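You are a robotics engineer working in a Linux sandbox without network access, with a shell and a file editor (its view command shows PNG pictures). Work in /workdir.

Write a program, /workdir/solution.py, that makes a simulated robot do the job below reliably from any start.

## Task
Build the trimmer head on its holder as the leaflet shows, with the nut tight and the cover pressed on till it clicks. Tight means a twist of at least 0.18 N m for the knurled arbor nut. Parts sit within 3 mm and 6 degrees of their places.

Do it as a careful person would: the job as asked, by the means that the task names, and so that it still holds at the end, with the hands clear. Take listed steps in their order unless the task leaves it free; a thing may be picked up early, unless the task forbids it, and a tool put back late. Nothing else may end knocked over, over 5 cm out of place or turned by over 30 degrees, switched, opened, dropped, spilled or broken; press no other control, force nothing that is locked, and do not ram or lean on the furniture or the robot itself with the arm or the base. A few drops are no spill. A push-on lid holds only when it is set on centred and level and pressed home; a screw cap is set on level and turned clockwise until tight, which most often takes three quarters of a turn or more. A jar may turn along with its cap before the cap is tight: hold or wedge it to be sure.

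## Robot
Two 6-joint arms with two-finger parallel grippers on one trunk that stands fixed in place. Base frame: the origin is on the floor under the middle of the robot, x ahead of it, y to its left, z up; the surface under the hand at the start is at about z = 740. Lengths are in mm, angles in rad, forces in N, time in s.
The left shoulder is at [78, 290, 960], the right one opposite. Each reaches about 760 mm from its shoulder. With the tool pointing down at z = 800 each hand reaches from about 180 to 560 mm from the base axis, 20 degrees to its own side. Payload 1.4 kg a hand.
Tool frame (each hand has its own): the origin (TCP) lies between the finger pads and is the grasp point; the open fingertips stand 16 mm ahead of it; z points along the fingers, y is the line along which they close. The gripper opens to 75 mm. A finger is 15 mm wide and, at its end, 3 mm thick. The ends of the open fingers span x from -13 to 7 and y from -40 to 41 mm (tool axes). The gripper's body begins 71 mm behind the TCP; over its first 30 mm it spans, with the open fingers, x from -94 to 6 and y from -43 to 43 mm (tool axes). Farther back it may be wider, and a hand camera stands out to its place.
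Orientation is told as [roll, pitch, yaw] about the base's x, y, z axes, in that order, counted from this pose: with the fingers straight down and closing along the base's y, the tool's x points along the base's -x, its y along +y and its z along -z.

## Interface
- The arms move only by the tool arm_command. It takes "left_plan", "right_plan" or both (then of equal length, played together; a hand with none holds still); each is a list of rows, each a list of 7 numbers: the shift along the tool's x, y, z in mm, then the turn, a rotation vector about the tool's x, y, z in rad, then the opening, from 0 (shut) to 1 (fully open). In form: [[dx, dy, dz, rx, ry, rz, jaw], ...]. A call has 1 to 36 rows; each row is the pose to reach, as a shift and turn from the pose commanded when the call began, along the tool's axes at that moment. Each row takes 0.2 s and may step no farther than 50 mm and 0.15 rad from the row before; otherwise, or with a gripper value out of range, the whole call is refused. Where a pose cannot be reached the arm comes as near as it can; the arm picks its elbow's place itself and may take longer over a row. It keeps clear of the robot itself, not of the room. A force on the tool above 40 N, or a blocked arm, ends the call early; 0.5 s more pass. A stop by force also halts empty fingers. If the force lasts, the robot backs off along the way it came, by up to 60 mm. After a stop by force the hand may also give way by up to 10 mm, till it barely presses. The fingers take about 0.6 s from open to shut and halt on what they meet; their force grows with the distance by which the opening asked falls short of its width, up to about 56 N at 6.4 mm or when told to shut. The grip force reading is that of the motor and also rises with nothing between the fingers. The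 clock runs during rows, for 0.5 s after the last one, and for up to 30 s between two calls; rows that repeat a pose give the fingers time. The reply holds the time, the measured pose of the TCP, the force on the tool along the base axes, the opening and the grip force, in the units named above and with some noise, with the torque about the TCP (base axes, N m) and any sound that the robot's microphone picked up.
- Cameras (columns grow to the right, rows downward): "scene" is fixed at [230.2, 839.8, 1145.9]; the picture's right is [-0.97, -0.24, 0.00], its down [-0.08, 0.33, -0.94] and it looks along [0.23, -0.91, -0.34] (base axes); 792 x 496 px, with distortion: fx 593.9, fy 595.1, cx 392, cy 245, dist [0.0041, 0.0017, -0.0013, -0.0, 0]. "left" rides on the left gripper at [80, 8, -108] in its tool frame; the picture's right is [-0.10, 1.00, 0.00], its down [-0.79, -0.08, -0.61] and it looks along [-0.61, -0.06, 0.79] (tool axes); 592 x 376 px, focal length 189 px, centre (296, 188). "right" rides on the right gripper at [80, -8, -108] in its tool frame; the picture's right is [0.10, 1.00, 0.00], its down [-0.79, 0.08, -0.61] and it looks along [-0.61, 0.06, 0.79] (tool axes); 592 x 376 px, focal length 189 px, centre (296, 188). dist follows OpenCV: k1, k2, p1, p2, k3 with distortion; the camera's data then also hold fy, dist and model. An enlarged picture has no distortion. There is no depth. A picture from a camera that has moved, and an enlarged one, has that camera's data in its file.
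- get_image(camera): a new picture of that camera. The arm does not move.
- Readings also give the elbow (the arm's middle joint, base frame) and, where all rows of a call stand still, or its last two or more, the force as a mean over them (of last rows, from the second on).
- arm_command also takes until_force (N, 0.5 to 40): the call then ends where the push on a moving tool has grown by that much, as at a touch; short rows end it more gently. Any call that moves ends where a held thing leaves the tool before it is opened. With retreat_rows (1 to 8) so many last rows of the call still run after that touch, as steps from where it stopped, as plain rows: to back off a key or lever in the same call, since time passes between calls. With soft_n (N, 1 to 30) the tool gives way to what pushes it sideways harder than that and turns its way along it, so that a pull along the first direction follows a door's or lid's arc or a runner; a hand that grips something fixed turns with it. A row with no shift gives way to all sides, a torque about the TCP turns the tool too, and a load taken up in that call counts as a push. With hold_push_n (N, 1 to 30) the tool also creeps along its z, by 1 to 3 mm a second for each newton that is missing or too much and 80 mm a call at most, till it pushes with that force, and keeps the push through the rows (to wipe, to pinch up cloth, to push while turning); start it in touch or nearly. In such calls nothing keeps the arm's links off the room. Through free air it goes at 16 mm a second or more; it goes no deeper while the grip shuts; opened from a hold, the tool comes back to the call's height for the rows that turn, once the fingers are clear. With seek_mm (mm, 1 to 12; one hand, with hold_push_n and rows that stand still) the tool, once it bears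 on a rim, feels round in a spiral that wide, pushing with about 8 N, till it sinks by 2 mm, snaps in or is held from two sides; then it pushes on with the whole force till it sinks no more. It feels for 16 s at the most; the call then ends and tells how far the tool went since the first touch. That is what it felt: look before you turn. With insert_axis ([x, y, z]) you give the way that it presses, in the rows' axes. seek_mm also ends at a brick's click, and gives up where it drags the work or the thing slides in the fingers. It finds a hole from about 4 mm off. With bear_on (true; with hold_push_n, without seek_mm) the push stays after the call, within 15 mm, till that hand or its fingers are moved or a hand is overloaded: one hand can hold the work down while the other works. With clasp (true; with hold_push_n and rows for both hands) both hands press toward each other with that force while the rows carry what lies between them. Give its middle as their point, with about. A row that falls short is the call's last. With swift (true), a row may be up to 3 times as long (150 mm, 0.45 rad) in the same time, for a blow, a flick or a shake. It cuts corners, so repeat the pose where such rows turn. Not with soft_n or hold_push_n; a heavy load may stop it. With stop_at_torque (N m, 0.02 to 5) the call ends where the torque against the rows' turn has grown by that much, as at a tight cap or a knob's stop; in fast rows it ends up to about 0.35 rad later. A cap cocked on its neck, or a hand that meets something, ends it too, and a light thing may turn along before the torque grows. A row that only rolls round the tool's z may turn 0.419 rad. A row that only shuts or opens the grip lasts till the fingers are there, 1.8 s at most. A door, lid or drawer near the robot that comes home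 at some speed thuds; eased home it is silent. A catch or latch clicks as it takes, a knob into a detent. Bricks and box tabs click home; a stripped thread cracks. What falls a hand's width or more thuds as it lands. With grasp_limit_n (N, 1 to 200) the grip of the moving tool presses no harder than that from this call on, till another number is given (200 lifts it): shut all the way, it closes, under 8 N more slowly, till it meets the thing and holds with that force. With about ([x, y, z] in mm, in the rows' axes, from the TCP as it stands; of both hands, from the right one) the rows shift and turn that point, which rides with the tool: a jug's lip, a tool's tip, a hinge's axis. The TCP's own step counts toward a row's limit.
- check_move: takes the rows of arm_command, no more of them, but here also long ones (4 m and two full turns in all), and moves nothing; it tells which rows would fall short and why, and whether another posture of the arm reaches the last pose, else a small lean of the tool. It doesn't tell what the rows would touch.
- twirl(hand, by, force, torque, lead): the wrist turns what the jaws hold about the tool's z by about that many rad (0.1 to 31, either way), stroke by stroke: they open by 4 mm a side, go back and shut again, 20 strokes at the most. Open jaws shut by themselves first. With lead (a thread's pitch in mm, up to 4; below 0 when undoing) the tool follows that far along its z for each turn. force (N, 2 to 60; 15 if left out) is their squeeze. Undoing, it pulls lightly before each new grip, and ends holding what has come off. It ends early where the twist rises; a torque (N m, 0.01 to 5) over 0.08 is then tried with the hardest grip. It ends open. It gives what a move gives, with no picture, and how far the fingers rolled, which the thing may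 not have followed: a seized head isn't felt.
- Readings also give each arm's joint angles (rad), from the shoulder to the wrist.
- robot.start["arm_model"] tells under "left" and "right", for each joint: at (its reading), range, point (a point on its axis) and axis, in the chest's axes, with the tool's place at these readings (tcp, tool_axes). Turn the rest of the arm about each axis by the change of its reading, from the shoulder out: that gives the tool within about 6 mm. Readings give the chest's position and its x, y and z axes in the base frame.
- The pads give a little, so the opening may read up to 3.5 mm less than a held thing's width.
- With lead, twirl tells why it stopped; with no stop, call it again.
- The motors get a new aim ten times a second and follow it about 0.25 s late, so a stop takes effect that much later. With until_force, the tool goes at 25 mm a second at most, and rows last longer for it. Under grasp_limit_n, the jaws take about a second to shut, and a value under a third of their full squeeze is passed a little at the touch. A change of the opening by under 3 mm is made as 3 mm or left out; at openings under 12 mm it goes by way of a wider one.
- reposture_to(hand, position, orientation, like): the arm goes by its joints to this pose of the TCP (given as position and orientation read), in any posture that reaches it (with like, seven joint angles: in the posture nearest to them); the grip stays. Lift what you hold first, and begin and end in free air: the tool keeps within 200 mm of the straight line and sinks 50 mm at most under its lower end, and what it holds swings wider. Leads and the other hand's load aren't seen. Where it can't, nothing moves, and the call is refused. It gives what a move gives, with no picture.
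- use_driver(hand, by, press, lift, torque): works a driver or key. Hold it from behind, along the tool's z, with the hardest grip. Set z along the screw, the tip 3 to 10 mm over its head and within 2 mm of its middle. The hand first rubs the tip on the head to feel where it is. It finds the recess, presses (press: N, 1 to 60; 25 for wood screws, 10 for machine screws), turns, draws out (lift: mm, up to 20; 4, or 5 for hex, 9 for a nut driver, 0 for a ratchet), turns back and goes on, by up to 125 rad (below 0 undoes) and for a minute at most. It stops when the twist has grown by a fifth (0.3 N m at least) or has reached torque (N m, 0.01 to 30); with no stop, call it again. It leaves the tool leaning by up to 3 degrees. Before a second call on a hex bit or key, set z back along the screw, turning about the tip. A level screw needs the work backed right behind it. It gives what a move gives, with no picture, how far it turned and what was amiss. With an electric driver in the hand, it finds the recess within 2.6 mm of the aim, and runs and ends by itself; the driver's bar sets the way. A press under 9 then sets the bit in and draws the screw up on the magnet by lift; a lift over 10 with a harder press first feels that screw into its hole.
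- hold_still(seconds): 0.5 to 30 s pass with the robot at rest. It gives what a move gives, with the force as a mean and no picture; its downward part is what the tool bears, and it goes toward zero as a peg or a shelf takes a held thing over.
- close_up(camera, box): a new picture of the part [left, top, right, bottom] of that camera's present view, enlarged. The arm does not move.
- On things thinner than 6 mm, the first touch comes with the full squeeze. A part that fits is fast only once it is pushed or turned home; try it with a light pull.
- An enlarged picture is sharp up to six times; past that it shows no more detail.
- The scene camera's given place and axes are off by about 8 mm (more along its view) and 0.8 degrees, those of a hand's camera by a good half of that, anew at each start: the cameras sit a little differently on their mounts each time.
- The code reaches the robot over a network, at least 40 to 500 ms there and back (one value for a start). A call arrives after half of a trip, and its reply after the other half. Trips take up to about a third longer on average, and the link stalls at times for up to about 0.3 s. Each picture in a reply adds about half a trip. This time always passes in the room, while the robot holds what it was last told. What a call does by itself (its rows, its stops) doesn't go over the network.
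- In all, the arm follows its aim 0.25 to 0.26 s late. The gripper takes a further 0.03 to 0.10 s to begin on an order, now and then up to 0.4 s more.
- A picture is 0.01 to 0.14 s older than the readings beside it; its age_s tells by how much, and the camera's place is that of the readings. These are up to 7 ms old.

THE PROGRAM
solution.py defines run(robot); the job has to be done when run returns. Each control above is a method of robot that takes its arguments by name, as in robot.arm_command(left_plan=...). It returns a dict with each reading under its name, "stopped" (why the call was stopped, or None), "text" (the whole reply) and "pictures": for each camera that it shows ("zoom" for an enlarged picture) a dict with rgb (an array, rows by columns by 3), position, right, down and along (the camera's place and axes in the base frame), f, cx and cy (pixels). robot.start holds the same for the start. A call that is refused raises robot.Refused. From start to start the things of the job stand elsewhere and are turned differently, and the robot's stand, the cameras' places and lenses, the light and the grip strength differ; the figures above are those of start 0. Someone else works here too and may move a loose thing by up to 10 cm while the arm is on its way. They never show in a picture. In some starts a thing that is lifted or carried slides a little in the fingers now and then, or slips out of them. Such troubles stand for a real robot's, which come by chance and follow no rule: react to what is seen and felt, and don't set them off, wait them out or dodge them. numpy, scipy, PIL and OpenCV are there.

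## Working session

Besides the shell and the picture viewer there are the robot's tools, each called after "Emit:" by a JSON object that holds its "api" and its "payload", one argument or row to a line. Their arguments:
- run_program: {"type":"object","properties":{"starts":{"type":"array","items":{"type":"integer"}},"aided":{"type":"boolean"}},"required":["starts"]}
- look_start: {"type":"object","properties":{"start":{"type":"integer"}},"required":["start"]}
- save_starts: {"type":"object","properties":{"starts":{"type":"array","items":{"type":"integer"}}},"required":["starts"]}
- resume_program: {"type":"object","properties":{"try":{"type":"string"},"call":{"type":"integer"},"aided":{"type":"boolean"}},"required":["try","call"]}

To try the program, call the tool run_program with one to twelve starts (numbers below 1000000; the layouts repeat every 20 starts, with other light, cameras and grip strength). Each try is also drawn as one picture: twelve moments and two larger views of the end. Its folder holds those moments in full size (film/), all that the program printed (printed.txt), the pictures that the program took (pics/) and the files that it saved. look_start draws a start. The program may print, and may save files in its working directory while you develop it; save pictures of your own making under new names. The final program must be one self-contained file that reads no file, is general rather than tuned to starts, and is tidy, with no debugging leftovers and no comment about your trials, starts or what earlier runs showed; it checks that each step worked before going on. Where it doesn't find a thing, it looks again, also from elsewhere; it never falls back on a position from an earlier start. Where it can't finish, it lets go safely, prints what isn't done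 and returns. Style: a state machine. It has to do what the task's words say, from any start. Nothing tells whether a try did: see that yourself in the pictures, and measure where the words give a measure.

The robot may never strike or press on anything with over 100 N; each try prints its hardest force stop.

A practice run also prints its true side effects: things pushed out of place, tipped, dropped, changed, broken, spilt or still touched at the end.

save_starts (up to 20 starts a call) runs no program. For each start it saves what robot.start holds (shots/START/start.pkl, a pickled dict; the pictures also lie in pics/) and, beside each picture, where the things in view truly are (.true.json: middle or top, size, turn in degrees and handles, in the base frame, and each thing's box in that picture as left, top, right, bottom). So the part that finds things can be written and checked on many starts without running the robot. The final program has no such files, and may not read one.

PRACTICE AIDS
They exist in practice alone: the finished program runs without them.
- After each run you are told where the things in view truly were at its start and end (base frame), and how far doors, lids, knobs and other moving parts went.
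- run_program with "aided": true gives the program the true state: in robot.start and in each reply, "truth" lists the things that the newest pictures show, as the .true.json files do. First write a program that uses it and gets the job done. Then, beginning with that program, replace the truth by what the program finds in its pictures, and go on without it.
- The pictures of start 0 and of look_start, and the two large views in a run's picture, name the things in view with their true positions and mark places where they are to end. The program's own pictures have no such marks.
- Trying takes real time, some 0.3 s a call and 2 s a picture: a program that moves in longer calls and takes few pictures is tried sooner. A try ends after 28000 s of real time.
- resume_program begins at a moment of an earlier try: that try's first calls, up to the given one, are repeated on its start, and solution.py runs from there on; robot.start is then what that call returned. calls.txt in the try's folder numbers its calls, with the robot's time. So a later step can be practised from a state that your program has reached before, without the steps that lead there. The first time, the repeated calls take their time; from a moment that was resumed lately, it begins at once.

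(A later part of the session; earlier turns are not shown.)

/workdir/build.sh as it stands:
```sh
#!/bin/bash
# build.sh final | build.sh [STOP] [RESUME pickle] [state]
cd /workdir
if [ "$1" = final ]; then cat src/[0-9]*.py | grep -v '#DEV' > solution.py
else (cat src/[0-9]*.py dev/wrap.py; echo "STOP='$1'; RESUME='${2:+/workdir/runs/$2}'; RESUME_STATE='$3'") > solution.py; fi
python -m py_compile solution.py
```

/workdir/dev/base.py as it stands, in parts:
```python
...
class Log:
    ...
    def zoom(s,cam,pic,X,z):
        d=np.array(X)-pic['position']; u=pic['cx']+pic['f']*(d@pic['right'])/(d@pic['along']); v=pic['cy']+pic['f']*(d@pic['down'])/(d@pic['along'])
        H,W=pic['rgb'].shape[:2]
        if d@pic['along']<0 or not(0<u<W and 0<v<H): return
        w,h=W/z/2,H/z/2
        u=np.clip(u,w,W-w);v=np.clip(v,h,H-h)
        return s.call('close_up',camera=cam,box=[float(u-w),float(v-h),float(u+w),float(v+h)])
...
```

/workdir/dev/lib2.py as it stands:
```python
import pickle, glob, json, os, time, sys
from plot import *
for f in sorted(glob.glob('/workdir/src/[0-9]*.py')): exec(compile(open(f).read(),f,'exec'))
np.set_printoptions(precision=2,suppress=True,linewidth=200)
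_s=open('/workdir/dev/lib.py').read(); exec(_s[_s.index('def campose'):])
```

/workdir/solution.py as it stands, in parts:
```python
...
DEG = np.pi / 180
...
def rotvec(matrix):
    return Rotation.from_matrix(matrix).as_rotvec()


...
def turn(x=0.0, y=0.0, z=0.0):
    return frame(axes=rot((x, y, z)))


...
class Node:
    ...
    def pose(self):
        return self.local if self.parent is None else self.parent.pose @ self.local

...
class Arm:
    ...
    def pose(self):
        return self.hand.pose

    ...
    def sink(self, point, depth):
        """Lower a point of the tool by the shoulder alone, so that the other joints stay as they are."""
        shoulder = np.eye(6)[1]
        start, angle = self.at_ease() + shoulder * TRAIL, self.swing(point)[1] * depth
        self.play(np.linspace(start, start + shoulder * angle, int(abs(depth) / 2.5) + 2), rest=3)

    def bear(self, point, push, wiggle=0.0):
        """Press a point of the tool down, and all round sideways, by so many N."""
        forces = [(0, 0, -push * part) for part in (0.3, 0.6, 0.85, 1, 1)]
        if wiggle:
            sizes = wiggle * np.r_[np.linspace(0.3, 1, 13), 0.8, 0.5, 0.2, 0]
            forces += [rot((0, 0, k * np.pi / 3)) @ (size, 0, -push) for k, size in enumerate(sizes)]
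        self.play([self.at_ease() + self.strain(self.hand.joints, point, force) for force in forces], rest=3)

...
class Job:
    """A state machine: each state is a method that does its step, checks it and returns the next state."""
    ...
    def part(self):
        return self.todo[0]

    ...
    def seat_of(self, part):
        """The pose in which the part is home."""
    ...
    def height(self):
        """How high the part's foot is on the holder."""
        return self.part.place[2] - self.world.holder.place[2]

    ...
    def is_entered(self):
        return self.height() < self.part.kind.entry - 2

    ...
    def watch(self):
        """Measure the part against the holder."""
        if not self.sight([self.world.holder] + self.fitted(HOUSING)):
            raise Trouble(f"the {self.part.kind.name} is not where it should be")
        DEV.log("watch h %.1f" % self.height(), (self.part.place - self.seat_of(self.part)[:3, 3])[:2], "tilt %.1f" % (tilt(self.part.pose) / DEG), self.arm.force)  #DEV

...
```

View /tmp/a.jpg

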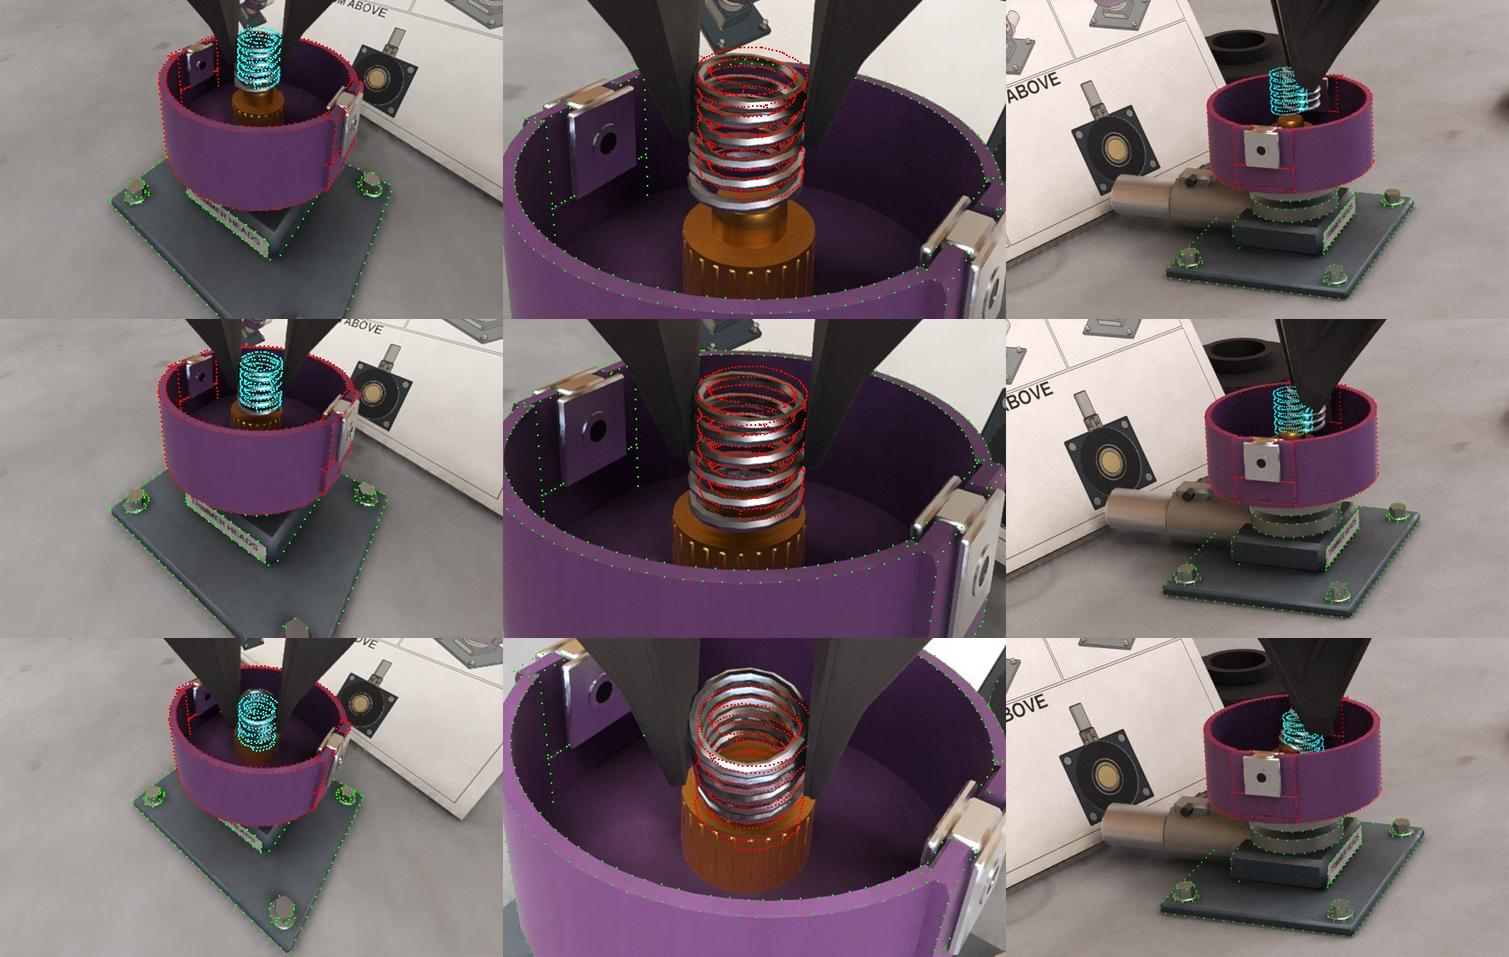

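View /tmp/b.jpg

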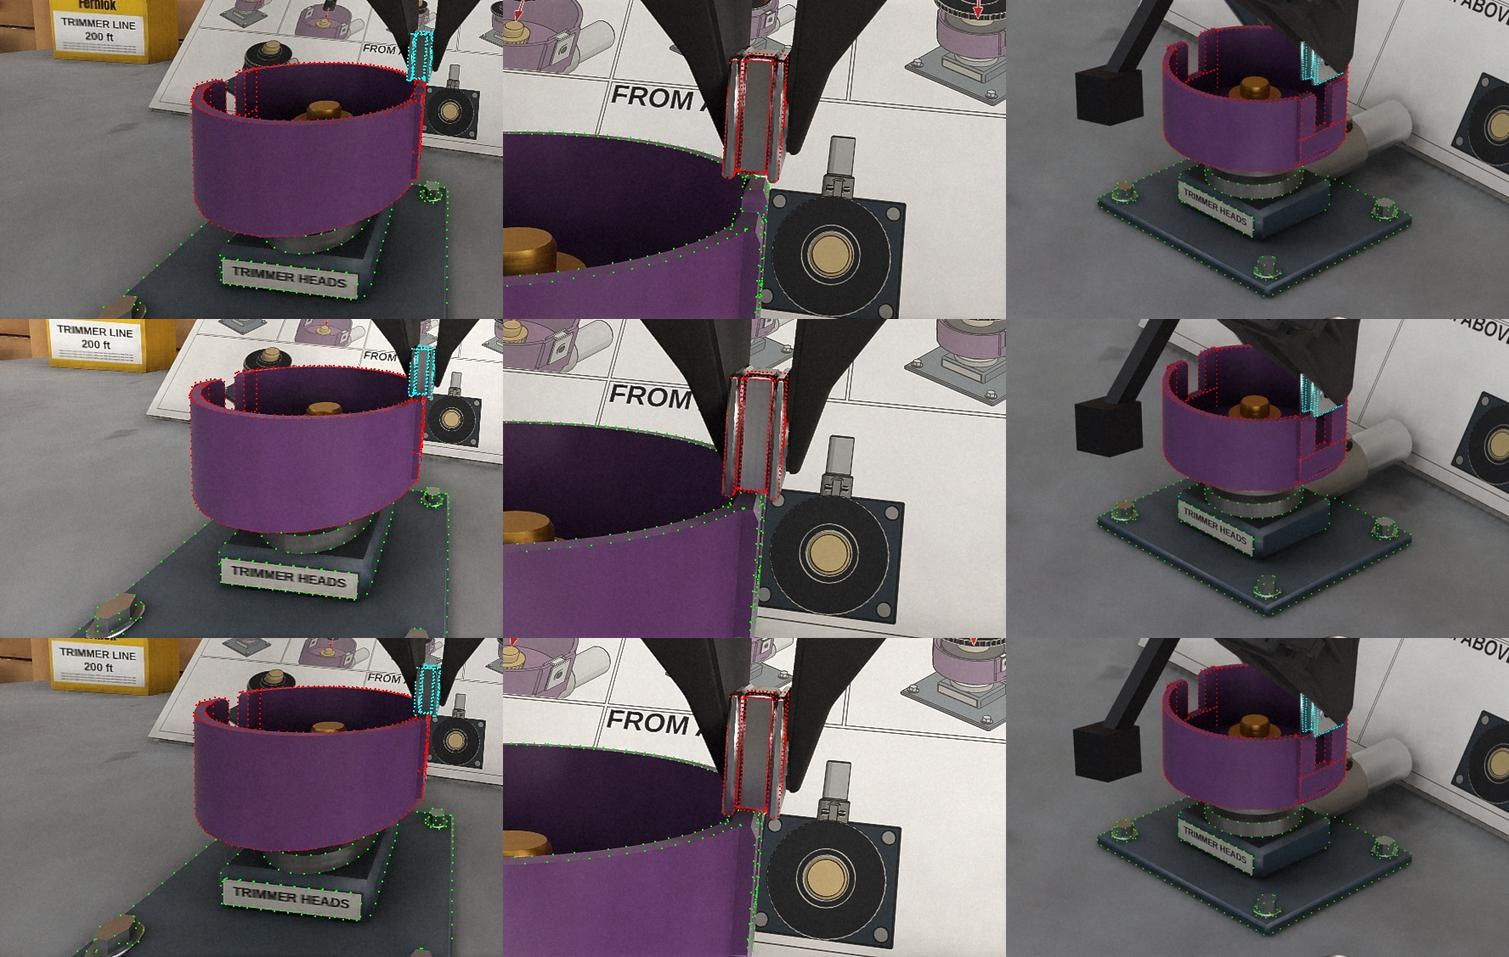

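```bash
cd /workdir && sed -n '/approach:eyelet/,/check:eyelet/p' runs/034_start154/log.txt | grep -E 'watch|sunk|wiggled|lower|pressed|SETBACK|plan|in hand' | cut -c1-100 | tail -n +14; ls runs/034_start154/pics | head -3; grep -n -E '^40[0-2]' runs/034_start154/calls.txt | cut -c1-150; cat dev/replay.py | head -40
```

```text
[413 954s] wiggled h 87.6 1.3 [-0.52 -0.44  2.55]
[416 954s] watch h 88.5 [ 0.22 -1.07] tilt 0.8 [-0.52 -0.44  2.55]
[420 956s] watch h 95.1 [-0.41 -1.39] tilt 1.0 [ 0.76  0.09 -1.7 ]
[428 974s] watch h 93.4 [0.83 0.26] tilt 0.0 [-0.1  0.2  0.1]
[429 977s] sunk h 88.3 0.3 [-0.92 -1.08  0.49]
[430 983s] wiggled h 87.7 0.9 [-1.07 -0.61  1.61]
[433 983s] watch h 88.5 [-0.35  0.06] tilt 0.7 [-1.07 -0.61  1.61]
[437 986s] watch h 96.5 [-1.01 -0.55] tilt 0.9 [ 0.25 -0.23 -1.8 ]
[442 992s] watch h 96.9 [1.36 0.66] tilt 0.2 [-0.2 -1.2 -0.9]
[443 996s] sunk h 88.1 0.3 [-0.71 -0.58  0.82]
[444 1001s] wiggled h 87.4 1.0 [-1.59 -1.03  1.93]
[447 1001s] watch h 88.5 [ 0.14 -0.94] tilt 1.0 [-1.59 -1.03  1.93]
[451 1004s] watch h 95.5 [-0.41 -1.22] tilt 1.3 [ 0.72  0.31 -1.57]
[458 1018s] watch h 94.0 [0.25 1.14] tilt 0.4 [-0.9  0.3 -1.7]
[463 1027s] watch h 94.5 [1.16 0.85] tilt 0.3 [0.6 0.6 0.6]
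[464 1030s] sunk h 87.8 0.0 [-1.54 -1.07  1.18]
[465 1036s] wiggled h 87.4 2.2 [ 0.47 -0.03  2.65]
[468 1036s] watch h 88.4 [-1.33  0.35] tilt 1.3 [ 0.47 -0.03  2.65]
[472 1039s] watch h 95.5 [-2.76 -0.52] tilt 1.5 [ 0.11 -0.19 -1.51]
[479 1052s] watch h 95.6 [1.24 1.2 ] tilt 0.3 [ 0.8  0.8 -0.5]
[480 1056s] sunk h 88.0 1.0 [-1.58 -1.1   0.9 ]
[481 1062s] wiggled h 87.6 0.3 [-0.91 -0.49  2.31]
[484 1062s] watch h 88.5 [ 0.88 -1.11] tilt 0.7 [-0.91 -0.49  2.31]
[484 1062s] SETBACK the line eyelet does not go in
[489 1070s] SETBACK stopped in row 7 (right hand): the held thing left the tool; the commanded pose 
[501 1080s] plan line eyelet left [ 2.9 35.1 40.   0.   0.   2.3]
[506 1128s] plan line eyelet left [ 1.3 34.7 40.   0.   0.   2.3]
[519 1154s] in hand [ 0.3  0.4  0.1 -0.2 -0.1 -0. ] 9.0
[524 1160s] watch h 113.2 [4.37 0.68] tilt 0.8 [-5.62  4.71 -0.94]
[537 1195s] watch h 94.6 [ 2.15 -2.29] tilt 0.2 [-1.9  1.6 -0.4]
[548 1227s] watch h 100.0 [ 4.07 -1.68] tilt 0.6 [ 1.5 -1.1 -0.2]
[559 1259s] watch h 101.0 [ 4.57 -2.86] tilt 0.7 [-0.9  0.5 -0.5]
[565 1271s] watch h 98.3 [ 2.4  -0.73] tilt 0.4 [ 1.4 -0.5  0.7]
[566 1275s] sunk h 91.2 3.4 [-4.35  3.74  0.59]
[567 1281s] wiggled h 91.2 2.2 [ 0.38 -0.82  2.23]
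[570 1281s] watch h 92.2 [ 2.68 -0.29] tilt 0.7 [ 0.38 -0.82  2.23]
[574 1284s] watch h 110.6 [ 5.96 -2.97] tilt 0.2 [-3.68  3.11 -0.88]
[579 1287s] watch h 94.9 [ 1.11 -0.83] tilt 0.7 [ 4.05 -3.72  0.03]
[580 1291s] sunk h 90.4 2.4 [-1.27  1.44  1.33]
[581 1296s] wiggled h 81.6 0.9 [-0.86  1.52  0.05]
[582 1298s] lower h 69.5 0.5 [ 4.61 -4.13  0.78]
[583 1299s] lower h 68.5 0.2 [ 0.84 -1.39  3.76]
[584 1305s] wiggled h 68.5 0.5 [-1.65  1.6   1.54]
[587 1305s] watch h 69.8 [0.5  0.72] tilt 0.9 [-1.65  1.6   1.54]
[588 1312s] pressed h 68.6 1.0 [ 0.68 -0.3   5.01] False
[593 1314s] watch h 71.9 [0.69 0.35] tilt 1.3 [-4.27  3.17 -0.64]
[594 1321s] pressed h 66.2 2.7 [-0.13 -0.11  9.9 ] False
[599 1324s] watch h 69.8 [0.73 0.56] tilt 1.4 [-0.9  -0.14  0.89]
[600 1330s] pressed h 64.1 4.1 [ 1.23 -0.85 17.3 ] False
[608 1333s] watch h 67.4 [ 0.5  -0.31] tilt 1.4 [ 0.09 -0.99  0.23]
[613 1339s] watch h 67.0 [0.76 0.21] tilt 1.1 [-1.04  0.9  -1.39]
[613 1339s] plan line eyelet left [  1.7 -22.7  28.    0.    0.    2.3]
[618 1345s] plan line eyelet left [  0.2 -21.1  28.    0.    0.    2.3]
[629 1363s] in hand [-0.2 -0.5 -0.3 -0.6  0.3 -0.2] 9.0
[634 1368s] watch h 113.4 [1.06 1.83] tilt 0.2 [-5.34  3.28 -0.66]
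[641 1382s] watch h 94.4 [ 1.42 -0.41] tilt 0.4 [ 3.5 -2.1  0.6]
[642 1385s] sunk h 83.7 0.7 [-2.49  1.45  0.01]
[643 1387s] lower h 70.7 0.4 [ 4.86 -2.63 -0.36]
[644 1388s] lower h 66.8 0.6 [ 3.66 -2.33  1.84]
[647 1388s] watch h 67.1 [-0.25  0.35] tilt 0.1 [ 3.66 -2.33  1.84]
[652 1393s] watch h 67.0 [-0.25  0.37] tilt 0.6 [-1.32  0.7  -1.79]
000_left.json
000_left.png
000_right.json
400:400 935.8 s close_up
401:401 935.9 s close_up
402:402 936.1 s close_up
exec(open('/workdir/dev/lib2.py').read())
_w=open('/workdir/dev/wrap.py').read(); exec(_w[:_w.index('def run(robot)')])
DEV.log=staticmethod(lambda *a:None); LOG=[]
def _m(world,supports,note=''): LOG.append(supports)
DEV.measured=staticmethod(_m)
def pic(f):
    p=json.load(open(f[:-3]+'json')); p['rgb']=cv2.imread(f)[...,::-1].copy(); return p
class Fake:
    Refused=KeyError
    def __init__(s,d):
        s.d=d; calls=[l.split() for l in open(d+'/calls.txt')]
        s.zooms=dict(zip([int(c[0]) for c in calls if c[-1]=='close_up'],sorted(glob.glob(d+'/pics/*zoom.png'),key=lambda f:int(f.split('/')[-1].split('_')[0]))))
        s.track=pickle.load(open(d+'/track.pkl','rb')); s.n=0
    def close_up(s,camera,box):
        s.n=min(k for k in s.zooms if k>s.n); return {'pictures':{'zoom':pic(s.zooms[s.n])}}
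    def arrive(s,arm):
        nxt=min(k for k in s.zooms if k>s.n)
        for r in s.track:
            if s.n<r['call']<nxt and r['side']==arm.side:
                T=forward(arm.side,r['q'])[0]; a=arm.side
                arm.note({a+'_position':T[:3,3],a+'_orientation':Rotation.from_matrix(T[:3,:3]@DOWN).as_euler('xyz'),a+'_finger_gap':r['opening'],a+'_wrist_force':[0,0,0],a+'_torque':[0,0,0],'text':''})
    def job(s,state):
        for l in open(s.d+'/log.txt'):
            if '== '+state in l: s.n=int(l[1:].split()[0]); break
        job=load(s.d+'/s%03d.pkl'%s.n,s)[0]
        job.travel=lambda arm,goal,carrying=None: s.arrive(arm)
        return job
def fmt(supports): return ','.join('%s%s %d'%(v.node.name[0],t.kind.name.split()[-1][:1] if hasattr(t,'kind') else 'f',x*100) for (v,t),x in supports.items())
```

```bash
cd /workdir && sed -n '/^\[484/,/^\[510/p' runs/034_start154/log.txt | grep -v guess | cut -c1-200; python - <<'EOF'
import glob,cv2,numpy as np
d='runs/034_start154'
calls=[l.split() for l in open(d+'/calls.txt')]
z=dict(zip([int(c[0]) for c in calls if c[-1]=='close_up'],sorted(glob.glob(d+'/pics/*zoom.png'),key=lambda f:int(f.split('/')[-1].split('_')[0]))))
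ims=[]
for k in (402,433,468):
    a=cv2.imread(z[k]); b=cv2.imread(z[k-1])
    ims.append(np.vstack([cv2.resize(a[60:220,430:590],(480,480),interpolation=cv2.INTER_CUBIC),cv2.resize(b[130:290,215:375],(480,480),interpolation=cv2.INTER_CUBIC)]))
cv2.imwrite('/tmp/a.jpg',np.hstack(ims))
EOF
```

```text
[484 1062s]   v090 x1 r:hold 50,hous 52,eyel 44 | r:hous 56,eyel 44 | s:hold 43,hous 41,eyel 36
[484 1062s] watch h 88.5 [ 0.88 -1.11] tilt 0.7 [-0.91 -0.49  2.31]
[484 1062s] == lift_off:eyelet
[484 1062s] 
[484 1062s] SETBACK the line eyelet does not go in
[484 1062s] == recover:eyelet
[486 1062s]   v091 x1 r:eyel 44 | s:eyel 34
[489 1070s]   reply: ['stopped in row 7 (right hand): the held thing left the tool; the commanded pose is now the measured one']
[489 1070s] 
[489 1070s] SETBACK stopped in row 7 (right hand): the held thing left the tool; the commanded pose is now the measured one
[489 1070s] == recover:eyelet
[493 1080s] == find:eyelet
[496 1080s] candidates wound spool scene [(0.37, [458.0, -294.0]), (0.19, [612.0, 80.0]), (0.16, [666.0, 93.0]), (0.13, [456.0, -300.0]), (0.1, [480.0, -280.0])]
[497 1080s]   v092 confirmed s:spoo 100
[497 1080s] candidates spool cover scene [(0.27, [666.0, -276.0]), (0.1, [714.0, 0.0]), (0.09, [652.0, -282.0]), (0.07, [741.0, 182.0]), (0.06, [714.0, -14.0])]
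[498 1080s]   v093 confirmed s:cove 100
[498 1080s] candidates spool spring scene [(0.1, [480.0, -129.0]), (0.1, [480.0, -129.0]), (0.05, [506.0, -60.0]), (0.05, [480.0, 226.0]), (0.04, [482.0, 230.0])]
[499 1080s]   v094 confirmed s:spri 100
[499 1080s] candidates line eyelet scene [(0.1, [482.0, 236.0]), (0.1, [486.0, 240.0]), (0.09, [480.0, 234.0]), (0.09, [408.0, -327.0]), (0.07, [472.0, 240.0])]
[500 1080s]   v095 confirmed s:eyel 100
[500 1080s] candidates line eyelet scene [(0.09, [458.0, 128.0]), (0.09, [408.0, -327.0]), (0.06, [592.0, -324.0]), (0.06, [274.0, -93.0]), (0.06, [591.0, 126.0])]
[501 1080s]   v096 confirmed s:eyel 100
[501 1080s] == approach:eyelet
[501 1080s] plan line eyelet left [ 2.9 35.1 40.   0.   0.   2.3]
[504 1128s]   v097 confirmed l:eyel 100
[506 1128s]   v098 x1 l:eyel 45 | s:eyel 34,f 47,f 41
[506 1128s] plan line eyelet left [ 1.3 34.7 40.   0.   0.   2.3]
[509 1132s]   v099 x1 l:eyel 43 | s:eyel 31,f 65,f 34
[509 1132s] == take:eyelet
[514 1150s]    settle 4 h -0.8 [-0.37 -0.66] [ -4.49  -6.83   3.6   -7.68   0.69 -13.2 ]
[514 1150s] grip error [-0.8 -0.5 -0.8 -0.1  0.2  0.2] [-0.3 -0.2 -0.3]
[516 1153s] gap 9.0 [-0.48  0.13  0.18]
[519 1154s]   v100 x1 l:eyel 50 | s:eyel 37
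[519 1154s] in hand [ 0.3  0.4  0.1 -0.2 -0.1 -0. ] 9.0
[519 1154s] == carry:eyelet
[524 1160s]   v101 x1 l:hold 60,hous 45,eyel 49 | l:hous 61,eyel 56 | s:hold 47,hous 44,eyel 44
[524 1160s] watch h 113.2 [4.37 0.68] tilt 0.8 [-5.62  4.71 -0.94]
[524 1160s] == align:eyelet
[534 1195s]    settle 7 h 6.8 [ 1.98 -1.14] [ -4.49  -6.83   3.6   -7.68   0.69 -13.2 ]
[537 1195s]   v102 x1 l:hold 50,hous 46,eyel 42 | l:hous 59,eyel 50 | s:hold 44,hous 40,eyel 48
[537 1195s] watch h 94.6 [ 2.15 -2.29] tilt 0.2 [-1.9  1.6 -0.4]
[545 1227s]    settle 7 h 10.7 [ 1.5  -1.67] [ -4.49  -6.83   3.6   -7.68   0.69 -13.2 ]
[548 1227s]   v103 x1 l:hold 53,hous 44,eyel 39 | l:hous 54,eyel 43 | s:hold 44,hous 40,eyel 29
[548 1227s] watch h 100.0 [ 4.07 -1.68] tilt 0.6 [ 1.5 -1.1 -0.2]
[556 1259s]    settle 7 h 10.8 [ 2.04 -0.97] [ -4.49  -6.83   3.6   -7.68   0.69 -13.2 ]
[559 1259s]   v104 x1 l:hold 55,hous 45,eyel 42 | l:hous 59,eyel 44 | s:hold 44,hous 40,eyel 33
[559 1259s] watch h 101.0 [ 4.57 -2.86] tilt 0.7 [-0.9  0.5 -0.5]
[562 1271s]    settle 3 h 8.7 [0.92 0.67] [  0.38 -14.38  20.   -16.86   2.15  -9.57]
[565 1271s]   v105 x1 l:hold 52,hous 45,eyel 38 | l:hous 53,eyel 40 | s:hold 43,hous 41,eyel 29
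[565 1271s] watch h 98.3 [ 2.4  -0.73] tilt 0.4 [ 1.4 -0.5  0.7]
[565 1271s] == insert:eyelet
[566 1275s] sunk h 91.2 3.4 [-4.35  3.74  0.59]
[567 1281s] wiggled h 91.2 2.2 [ 0.38 -0.82  2.23]
[570 1281s]   v106 x1 l:hold 48,hous 44,eyel 38 | l:hous 55,eyel 37 | s:hold 44,hous 41,eyel 30
[570 1281s] watch h 92.2 [ 2.68 -0.29] tilt 0.7 [ 0.38 -0.82  2.23]
[570 1281s] == lift_off:eyelet
[574 1284s]   v107 x1 l:hold 56,hous 45,eyel 38 | l:hous 64,eyel 42 | s:hold 45,hous 42,eyel 25
[574 1284s] watch h 110.6 [ 5.96 -2.97] tilt 0.2 [-3.68  3.11 -0.88]
[574 1284s] == align:eyelet
[576 1287s]    settle 0 h 6.6 [0.55 0.13] [  0.38 -14.38  20.   -16.86   2.15  -9.57]
[579 1287s]   v108 x1 l:hold 51,hous 44,eyel 35 | l:hous 53,eyel 38 | s:hold 44,hous 41,eyel 27
[579 1287s] watch h 94.9 [ 1.11 -0.83] tilt 0.7 [ 4.05 -3.72  0.03]
[579 1287s]    settle 0 h 5.9 [ 0.13 -0.01] [  0.38 -14.38  20.   -16.86   2.15  -9.57]
[579 1287s] == insert:eyelet
[580 1291s] sunk h 90.4 2.4 [-1.27  1.44  1.33]
[581 1296s] wiggled h 81.6 0.9 [-0.86  1.52  0.05]
[582 1298s] lower h 69.5 0.5 [ 4.61 -4.13  0.78]
[583 1299s] lower h 68.5 0.2 [ 0.84 -1.39  3.76]
[584 1305s] wiggled h 68.5 0.5 [-1.65  1.6   1.54]
[587 1305s]   v109 x1 l:hold 50,hous 55,eyel 38 | l:hous 57,eyel 34 | s:hold 44,hous 39,eyel 34
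[587 1305s] watch h 69.8 [0.5  0.72] tilt 0.9 [-1.65  1.6   1.54]
[587 1305s] == press:eyelet
[588 1312s] pressed h 68.6 1.0 [ 0.68 -0.3   5.01] False
[593 1314s]   v110 x1 l:hold 49,hous 54,eyel 27 | l:hous 55,eyel 29 | s:hold 44,hous 40,eyel 33
[593 1314s] watch h 71.9 [0.69 0.35] tilt 1.3 [-4.27  3.17 -0.64]
[594 1321s] pressed h 66.2 2.7 [-0.13 -0.11  9.9 ] False
[599 1324s]   v111 x1 l:hold 50,hous 54,eyel 26 | l:hous 54,eyel 29 | s:hold 44,hous 39,eyel 34
[599 1324s] watch h 69.8 [0.73 0.56] tilt 1.4 [-0.9  -0.14  0.89]
[600 1330s] pressed h 64.1 4.1 [ 1.23 -0.85 17.3 ] False
[605 1333s]   v112 x1 l:hold 50,hous 55,eyel 25 | l:hous 54,eyel 27 | s:hold 45,hous 40,eyel 31
[608 1333s]   v113 x1 l:hold 51,hous 54,eyel 40 | l:hous 56,eyel 41 | s:hold 45,hous 42,eyel 49
[608 1333s] watch h 67.4 [ 0.5  -0.31] tilt 1.4 [ 0.09 -0.99  0.23]
[608 1333s] == release:eyelet
[613 1339s]   v114 x1 l:hold 53,hous 46,eyel 42 | l:hold 32,hous 43,eyel 36 | s:hold 46,hous 44,eyel 49
[613 1339s] watch h 67.0 [0.76 0.21] tilt 1.1 [-1.04  0.9  -1.39]
[613 1339s] == check:eyelet
[613 1339s] == find:eyelet
[613 1339s] == approach:eyelet
[613 1339s] plan line eyelet left [  1.7 -22.7  28.    0.    0.    2.3]
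[616 1345s]   v115 confirmed l:eyel 100
[618 1345s]   v116 x1 l:eyel 44 | s:eyel 37,f 66
[618 1345s] plan line eyelet left [  0.2 -21.1  28.    0.    0.    2.3]
[621 1349s]   v117 x1 l:eyel 44 | s:eyel 38,f 67
[621 1349s] == take:eyelet
[624 1359s]    settle 2 h -0.6 [ 0.48 -0.17] [ -3.53  -9.44   3.74  -2.94   2.4  -11.12]
[624 1359s] grip error [ 0.2 -0.  -0.6 -0.  -0.1 -0.2] [ 0.  -0.9 -0.6]
[626 1362s] gap 9.0 [-0.73  0.16  0.02]
[629 1363s]   v118 x1 l:eyel 43 | s:eyel 34
[629 1363s] in hand [-0.2 -0.5 -0.3 -0.6  0.3 -0.2] 9.0
[629 1363s] == carry:eyelet
[634 1368s]   v119 x1 l:hold 51,hous 44,eyel 42 | l:hous 56,eyel 50 | s:hold 50,hous 45,eyel 59
[634 1368s] watch h 113.4 [1.06 1.83] tilt 0.2 [-5.34  3.28 -0.66]
[634 1368s] == align:eyelet
[638 1382s]    settle 3 h 5.9 [0.39 0.68] [  0.25 -11.82  15.58  -9.32   3.04  -7.63]
[641 1382s]   v120 x1 l:hold 53,hous 45,eyel 41 | l:hous 52,eyel 47 | s:hold 48,hous 44,eyel 49
[641 1382s] watch h 94.4 [ 1.42 -0.41] tilt 0.4 [ 3.5 -2.1  0.6]
[641 1382s]    settle 0 h 5.4 [0.32 0.22] [  0.25 -11.82  15.58  -9.32   3.04  -7.63]
[641 1382s] == insert:eyelet
[642 1385s] sunk h 83.7 0.7 [-2.49  1.45  0.01]
[643 1387s] lower h 70.7 0.4 [ 4.86 -2.63 -0.36]
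[644 1388s] lower h 66.8 0.6 [ 3.66 -2.33  1.84]
[647 1388s]   v121 x1 l:hold 53,hous 42,eyel 39 | l:hold 32,hous 41,eyel 43 | s:hold 44,hous 42,eyel 43
[647 1388s] watch h 67.1 [-0.25  0.35] tilt 0.1 [ 3.66 -2.33  1.84]
[647 1388s] == press:eyelet
[647 1388s] == release:eyelet
[652 1393s]   v122 x1 l:hold 51,hous 45,eyel 37 | l:hold 21,hous 41,eyel 42 | s:hold 49,hous 44,eyel 49
[652 1393s] watch h 67.0 [-0.25  0.37] tilt 0.6 [-1.32  0.7  -1.79]
[652 1393s] == check:eyelet
[652 1393s] == find:spring
[652 1393s] == approach:spring
[652 1393s] plan spool spring right [ 1.6 30.  31.   0.   0.  30. ]
[657 1406s]   v123 confirmed r:spri 100
[659 1406s]   v124 x1 r:spri 26 | s:spri 27,f 14,f 55
[659 1406s] plan spool spring right [ 0.1 24.  31.   0.   0.  30. ]
[662 1411s]   v125 x1 r:spri 27 | s:spri 31,f 28,f 43
[662 1411s] == take:spring
[664 1417s]    settle 1 h -0.7 [-0.29 -0.47] [-0.12 -1.17  0.39  0.07 -0.49  0.53]
[664 1417s] grip error [-0.6 -0.6 -0.7 -0.  -0.   0. ] [-0.7 -1.4 -0.4]
[666 1422s] gap 21.2 [-0.83 -0.05  0.33]
[669 1423s]   v126 x1 r:spri 35 | s:spri 31
[669 1423s] in hand [-1.2 -0.5  0.4  0.6 -0.7  1.7] 21.2
[669 1423s] == carry:spring
[675 1430s]   v127 x1 r:hold 51,hous 41,spri 41 | r:hous 40,spri 34 | s:hold 46,hous 42,spri 33
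[675 1430s] watch h 99.1 [-0.13  3.16] tilt 0.0 [0.28 0.66 0.7 ]
[675 1430s] == align:spring
[680 1448s]    settle 4 h 3.5 [-0.03 -0.36] [ 0.08 -0.56 -8.55  1.77  0.85  0.6 ]
[683 1448s]   v128 x1 r:hold 54,hous 42,spri 39 | r:hous 37,spri 32 | s:hold 45,hous 39,spri 35
[683 1448s] watch h 81.1 [0.35 0.45] tilt 0.2 [-1.2 -0.6 -0.9]
[683 1448s]    settle 0 h 3.1 [-0.3   0.04] [ 0.08 -0.56 -8.55  1.77  0.85  0.6 ]
[683 1448s] == insert:spring
[684 1452s] sunk h 77.7 0.5 [-2.   -1.07  0.46]
[685 1458s] wiggled h 72.2 5.3 [-1.67 -1.18  0.37]
[686 1459s] lower h 71.6 4.5 [3.89 2.21 2.86]
[687 1465s] wiggled h 71.0 5.0 [-1.33 -0.43  1.18]
[690 1465s]   v129 x1 r:hold 50,hous 43,spri 39 | r:hous 42,spri 31 | s:hold 43,hous 38,spri 32
[690 1465s] watch h 72.4 [-3.17 -2.34] tilt 0.2 [-1.33 -0.43  1.18]
[690 1465s] == lift_off:spring
[694 1468s]   v130 x1 r:hold 54,hous 43,spri 38 | r:hous 38,spri 32 | s:hold 44,hous 40,spri 34
[694 1468s] watch h 83.6 [-3.34 -2.61] tilt 0.6 [-1.38 -0.25 -1.93]
[694 1468s] == align:spring
[699 1483s]    settle 3 h 7.2 [-0.2   0.52] [-0.49  2.95 -6.96  0.03 -0.28  0.24]
[702 1483s]   v131 x1 r:hold 52,hous 43,spri 40 | r:hous 39,spri 33 | s:hold 45,hous 40,spri 33
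[702 1483s] watch h 85.3 [2.69 0.29] tilt 0.9 [2.2 1.4 0.8]
[704 1492s]    settle 2 h 5.8 [0.51 0.12] [ 0.08  1.68 -4.14  0.34 -0.76  1.15]
[707 1492s]   v132 x1 r:hold 52,hous 41,spri 41 | r:hous 41,spri 32 | s:hold 45,hous 40,spri 33
[707 1492s] watch h 83.8 [1.07 2.85] tilt 0.2 [-0.7  0.  -0.3]
[708 1497s]    settle 1 h 4.3 [-0.2   0.41] [ 0.13 -0.34 -2.43 -0.87  0.25  0.85]
[711 1497s]   v133 x1 r:hold 51,hous 41,spri 36 | r:hous 40,spri 32 | s:hold 45,hous 40,spri 34
[711 1497s] watch h 82.2 [0.6  0.94] tilt 0.1 [ 0.1 -0.7  0. ]
[711 1497s]    settle 0 h 4.2 [-0.28  0.39] [ 0.13 -0.34 -2.43 -0.87  0.25  0.85]
[711 1497s] == insert:spring
[712 1501s] sunk h 78.1 0.3 [1.83 0.97 2.28]
[713 1507s] wiggled h 70.6 2.0 [2.59 2.12 2.18]
[716 1507s]   v134 x1 r:hold 51,hous 44,spri 36 | r:hous 42,spri 34 | s:hold 43,hous 41,spri 30
[716 1507s] watch h 71.3 [-1.11 -0.7 ] tilt 0.3 [2.59 2.12 2.18]
[716 1507s] == press:spring
[716 1507s] == release:spring
[721 1511s]   v135 x1 r:hold 48,hous 43,spri 44 | r:hous 38,spri 32 | s:hold 46,hous 43,spri 37
[721 1511s] watch h 71.9 [-0.78 -0.47] tilt 0.9 [-3.61 -2.56 -1.21]
[721 1511s] == check:spring
[721 1511s] == find:spool
[721 1511s] == approach:spool
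[721 1511s] plan wound spool right [ 1.6  0.  34.   0.   0.  30. ]
[725 1519s]   v136 confirmed r:spoo 100
[727 1519s]   v137 x1 r:spoo 59 | s:spoo 54,f 62,f 36
[727 1519s] plan wound spool right [ 0.1  0.  34.   0.   0.  30. ]
[730 1522s]   v138 x1 r:spoo 59 | s:spoo 55,f 71,f 38
[730 1522s] == take:spool
[732 1528s]    settle 1 h -0.6 [-0.97  0.6 ] [-0.62 -0.97 -0.54 -0.53 -0.14  0.76]
[732 1528s] grip error [-1.3  0.6 -0.6  0.   0.2  0.1] [-0.4 -0.1  0.1]
[734 1531s] gap 39.0 [-0.33  0.   -0.12]
[737 1533s]   v139 x1 r:spoo 54 | s:spoo 55
[737 1533s] in hand [ 0.1  0.1 -0.3  0.   0.3 -0.1] 39.0
[737 1533s] == carry:spool
[741 1538s]   v140 x1 r:hold 56,hous 44,spoo 61 | s:hold 51,hous 44,spoo 54
[741 1538s] watch h 111.3 [-4.1  -3.67] tilt 1.4 [-4.75 -3.36 -2.17]
[741 1538s] == align:spool
[747 1557s]    settle 4 h 6.5 [-0.5  -0.01] [-0.33 -7.94 -8.94 -6.06 -1.    1.79]
[749 1557s]   v141 x1 r:hold 51,hous 45,spoo 56 | s:hold 49,hous 44,spoo 50
[749 1557s] watch h 95.1 [0.62 0.36] tilt 0.5 [-0.6  0.2 -1.2]
[750 1562s]    settle 1 h 9.2 [-1.16 -0.36] [-0.88 -8.78 -9.01 -7.95 -2.14  1.15]
[752 1562s]   v142 x1 r:hold 51,hous 45,spoo 58 | s:hold 51,hous 44,spoo 52
[752 1562s] watch h 98.3 [0.72 0.62] tilt 0.4 [-1.2 -1.1 -2. ]
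[752 1562s]    settle 0 h 9.3 [-0.98 -0.45] [-0.88 -8.78 -9.01 -7.95 -2.14  1.15]
[752 1562s] == insert:spool
[753 1565s] sunk h 91.0 0.8 [-0.61 -0.62 -0.55]
[754 1571s] wiggled h 85.1 6.2 [ 1.78  0.99 -0.47]
[755 1573s] lower h 71.4 4.3 [4.07 2.81 0.44]
[756 1574s] lower h 63.5 2.2 [0.81 0.65 0.22]
[757 1576s] lower h 59.6 2.2 [-0.77 -0.19 -0.11]
[759 1576s]   v143 x1 r:hold 55,hous 48,spoo 58 | s:hold 46,hous 39,spoo 50
[759 1576s] watch h 60.4 [-1.36 -0.89] tilt 0.4 [-0.77 -0.19 -0.11]
[759 1576s] == press:spool
[759 1576s] == release:spool
[763 1580s]   v144 x1 r:hold 48,hous 43,spoo 61 | s:hold 51,hous 47,spoo 60
[763 1580s] watch h 59.7 [-1.21 -0.77] tilt 0.2 [-0.87 -0.62 -1.43]
[763 1580s] == check:spool
[763 1580s] == find:cover
[763 1580s] == approach:cover
[763 1580s] plan spool cover right [ 1.6  0.  37.   0.   0.  30. ]
[766 1587s]   v145 confirmed r:cove 100
[768 1587s]   v146 x1 r:cove 51 | s:cove 45,f 54,f 41
[768 1587s] plan spool cover right [ 0.1  0.  37.   0.   0.  30. ]
[771 1590s]   v147 x1 r:cove 50 | s:cove 41,f 46,f 26
[771 1590s] == take:cover
[773 1596s]    settle 1 h 0.6 [ 0.06 -0.35] [-0.66  0.22 -2.58  1.77 -1.18  0.39]
[773 1596s] grip error [ 0.3 -0.3  0.6 -0.1 -0.2 -0.1] [-0.1 -0.1 -0.4]
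[775 1600s] gap 51.5 [ 0.06 -0.29 -0.04]
[778 1601s]   v148 x1 r:cove 53 | s:cove 37
[778 1601s] in hand [-0.2  0.5 -1.1  0.   0.3 -0.1] 51.5
[778 1601s] == carry:cover
[783 1608s]   v149 x1 r:hold 50,hous 47,cove 56 | s:hold 48,hous 47,cove 49
[783 1608s] watch h 128.4 [-2.52 -3.73] tilt 1.1 [3.65 2.54 0.28]
[783 1608s] == align:cover
[787 1619s]    settle 2 h 12.4 [-1.26  0.26] [-0.92 -1.15 -4.23 -2.92 -0.98  0.43]
[789 1619s]   v150 x1 r:hold 47,hous 48,cove 55 | s:hold 50,hous 47,cove 47
[789 1619s] watch h 119.6 [1.41 0.41] tilt 0.2 [ 1.1  1.3 -1. ]
[789 1619s]    settle 0 h 12.6 [-0.5  -0.79] [-0.92 -1.15 -4.23 -2.92 -0.98  0.43]
[789 1619s] == insert:cover
[790 1623s] sunk h 105.8 1.2 [-0.26 -0.6   0.6 ]
[791 1628s] wiggled h 96.0 8.8 [-0.12 -0.28  0.01]
[792 1630s] lower h 85.4 1.7 [2.97 1.78 0.57]
[793 1632s] lower h 82.8 0.8 [-0.49 -0.01  2.36]
[795 1632s]   v151 x1 r:hold 54,hous 43,cove 50 | s:hold 45,hous 37,cove 47
[795 1632s] watch h 83.6 [-0.15 -0.06] tilt 0.4 [-0.49 -0.01  2.36]
[795 1632s] == press:cover
[796 1635s] pressed h 82.2 2.0 [1.78 0.85 5.65] False
[800 1637s]   v152 x1 r:hold 54,hous 43,cove 49 | s:hold 44,hous 38,cove 46
[800 1637s] watch h 83.6 [-0.15 -0.15] tilt 0.3 [-0.43  0.01  0.08]
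[801 1640s] pressed h 78.4 4.7 [ 0.48  0.25 11.82] False
[805 1643s]   v153 x1 r:hold 55,hous 44,cove 51 | s:hold 44,hous 39,cove 47
[805 1643s] watch h 83.3 [-0.05 -0.12] tilt 0.2 [-0.25 -0.52  0.54]
[806 1646s]   reply: ['heard: snap']
[806 1646s] pressed h 76.2 5.8 [-1.48 -0.89 17.33] True
[810 1649s]   v154 x1 r:hold 56,hous 43,cove 50 | s:hold 44,hous 39,cove 47
[810 1649s] watch h 82.0 [-0.07 -0.15] tilt 0.4 [-4.24 -1.97 -1.78]
[810 1649s] == release:cover
[814 1654s]   v155 x1 r:hold 47,hous 39,cove 52 | s:hold 50,hous 39,cove 46
[814 1654s] watch h 82.0 [ 0.  -0.1] tilt 0.3 [-0.69 -0.42 -1.53]
[814 1654s] == check:cover
[814 1654s] == finish:
[816 1660s] cpu 277 [('holder', [556.1, 2.6, 736.5], 0), ('cup', [556.3, 2.1, 774.5], -6), ('housing', [556.5, 2.7, 787.5], -88), ('nut', [556.3, 2.3, 791.6], -1), ('eyelet', [559.0, -42.0, 803.5], 92
```

View /tmp/a.jpg

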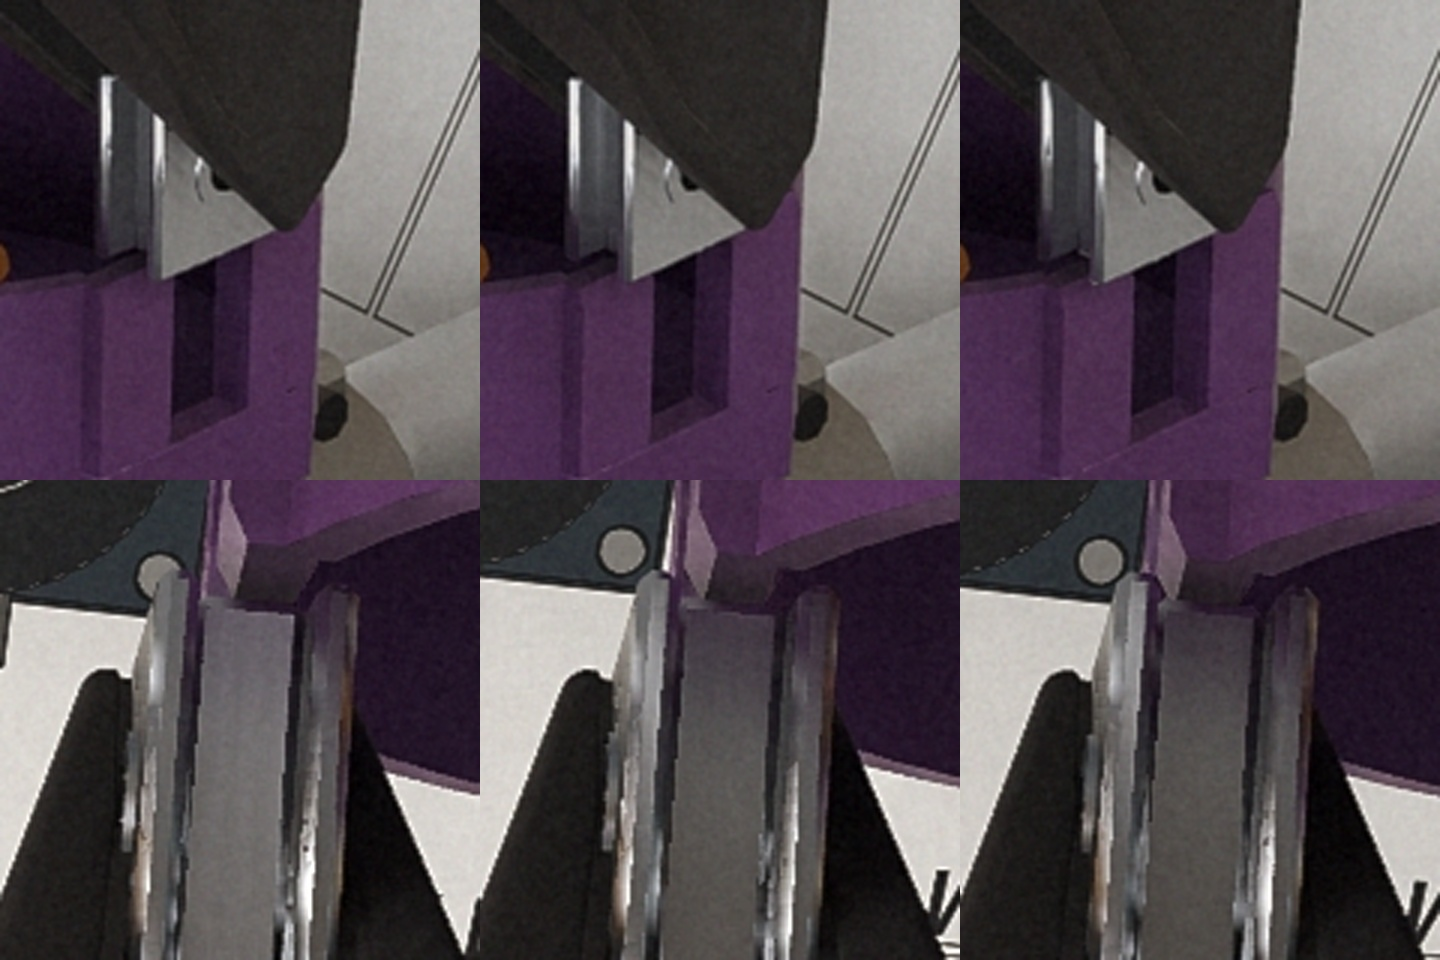

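```bash
cd /workdir && cat > dev/exp12.py <<'EOF'
def exp(self):
    arm, kind, foot = self.arm, self.part.kind, self.part.local[:3, 3]
    def say(t):
        self.watch()
        s=self.seat_of(self.part); r=rotvec(self.part.pose[:3,:3]@s[:3,:3].T); 
        if abs(r[2])>1.5: r=rotvec(self.part.pose[:3,:3]@(s@turn(z=np.pi))[:3,:3].T)
        print(t,'h %.1f'%self.height(),(self.part.place-s[:3,3])[:2],r/DEG,arm.force,arm.torque)
    def truth():
        r=self.robot.get_image(camera='scene')
        for t in r['truth']:
            if any(k in str(t) for k in('eyelet','housing')): print({k:v for k,v in t.items() if k!='box'})
    say('start')
    arm.sink(foot, self.height() - kind.entry + 6); say('sunk'); truth()
    for push,w in ((3,2),(6,0),(6,3),(9,4)):
        arm.bear(foot,push,wiggle=w); say((push,w))
        if self.is_entered(): break
    truth()
Job.exp=exp
EOF
./build.sh '' 034_start154/s397.pkl exp; cat dev/exp12.py >> solution.py
```

```text
(no output)
```

Emit:
{"api": "resume_program", "payload": {
  "try": "034_start154",
  "call": 397,
  "aided": true
}}

```text
start 154: the program ran to its end; ended at 955 s after 25 calls; force stops 0; side effects: th eyelet0 is still touched; picture: runs/035_start154/film.png
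truly, at the start (base frame, mm): guard cup middle [435.0, 71.0, 746.0], turned -95.0 degrees; spool housing middle [512.0, 280.0, 759.0], turned -104.0 degrees; line eyelet middle [613.0, 104.0, 751.0], turned -54.0 degrees; line eyelet middle [453.0, 125.0, 751.0], turned -111.0 degrees; spool spring middle [474.0, -133.0, 752.0], turned -91.0 degrees; wound spool middle [452.0, -297.0, 771.0], turned -84.0 degrees; knurled arbor nut middle [408.0, -65.0, 751.0], turned -109.0 degrees; spool cover middle [661.0, -278.0, 750.0], turned -74.0 degrees
truly, at the end (base frame, mm): guard cup middle [550.0, -1.0, 784.0], turned -102.0 degrees; spool housing middle [550.0, 0.0, 810.0], turned -88.0 degrees; line eyelet middle [549.0, -47.0, 840.0], turned -91.0 degrees; line eyelet middle [453.0, 125.0, 751.0], turned -111.0 degrees; spool spring middle [474.0, -133.0, 752.0], turned -91.0 degrees; wound spool middle [452.0, -297.0, 771.0], turned -84.0 degrees; knurled arbor nut middle [550.0, 0.0, 806.0], turned -95.0 degrees; spool cover middle [661.0, -278.0, 750.0], turned -74.0 degrees; leaflet middle [765.0, 29.0, 873.0], turned -95.0 degrees
start h 95.0 [1.51 0.42] [-0.15  0.93  0.09] [-2.5 -0.9  0.4] [ 0.03 -0.03  0.03]
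sunk h 88.4 [ 0.61 -0.29] [-0.62  1.51  0.13] [-1.24 -0.83  0.68] [-0.03  0.01 -0.03]
{'name': 'spool housing', 'centre': [550.0, 0.0, 810.0], 'size': [96.0, 96.0, 38.0], 'yaw': -88.0, 'tilt': 0, 'foot_top_z': [791.0, 829.0]}
{'name': 'line eyelet', 'centre': [550.0, -46.0, 840.0], 'size': [10.0, 20.0, 22.0], 'yaw': -91.0, 'tilt': 1, 'foot_top_z': [829.0, 851.0]}
{'name': 'line eyelet', 'centre': [453.0, 125.0, 751.0], 'size': [10.0, 20.0, 22.0], 'yaw': -111.0, 'tilt': 0, 'foot_top_z': [740.0, 761.0]}
(3, 2) h 88.3 [ 0.39 -1.02] [-0.78  1.67  0.04] [1.09 1.14 4.74] [-0.01  0.15 -0.02]
(6, 0) h 88.3 [ 0.25 -1.07] [-0.77  1.76  0.15] [-1.35 -1.    4.44] [ 0.01 -0.03 -0.02]
(6, 3) h 88.3 [ 0.27 -0.96] [-0.72  1.74  0.24] [-0.51  0.05  5.96] [-0.01  0.06  0.  ]
(9, 4) h 88.4 [ 0.07 -1.25] [-0.56  1.52  0.21] [-0.07 -0.29  7.19] [ 0.04  0.   -0.04]
{'name': 'spool housing', 'centre': [550.0, 0.0, 810.0], 'size': [96.0, 96.0, 38.0], 'yaw': -88.0, 'tilt': 0, 'foot_top_z': [791.0, 829.0]}
{'name': 'line eyelet', 'centre': [549.0, -47.0, 840.0], 'size': [10.0, 20.0, 22.0], 'yaw': -91.0, 'tilt': 1, 'foot_top_z': [829.0, 851.0]}
{'name': 'line eyelet', 'centre': [453.0, 125.0, 751.0], 'size': [10.0, 20.0, 22.0], 'yaw': -111.0, 'tilt': 0, 'foot_top_z': [740.0, 761.0]}
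```

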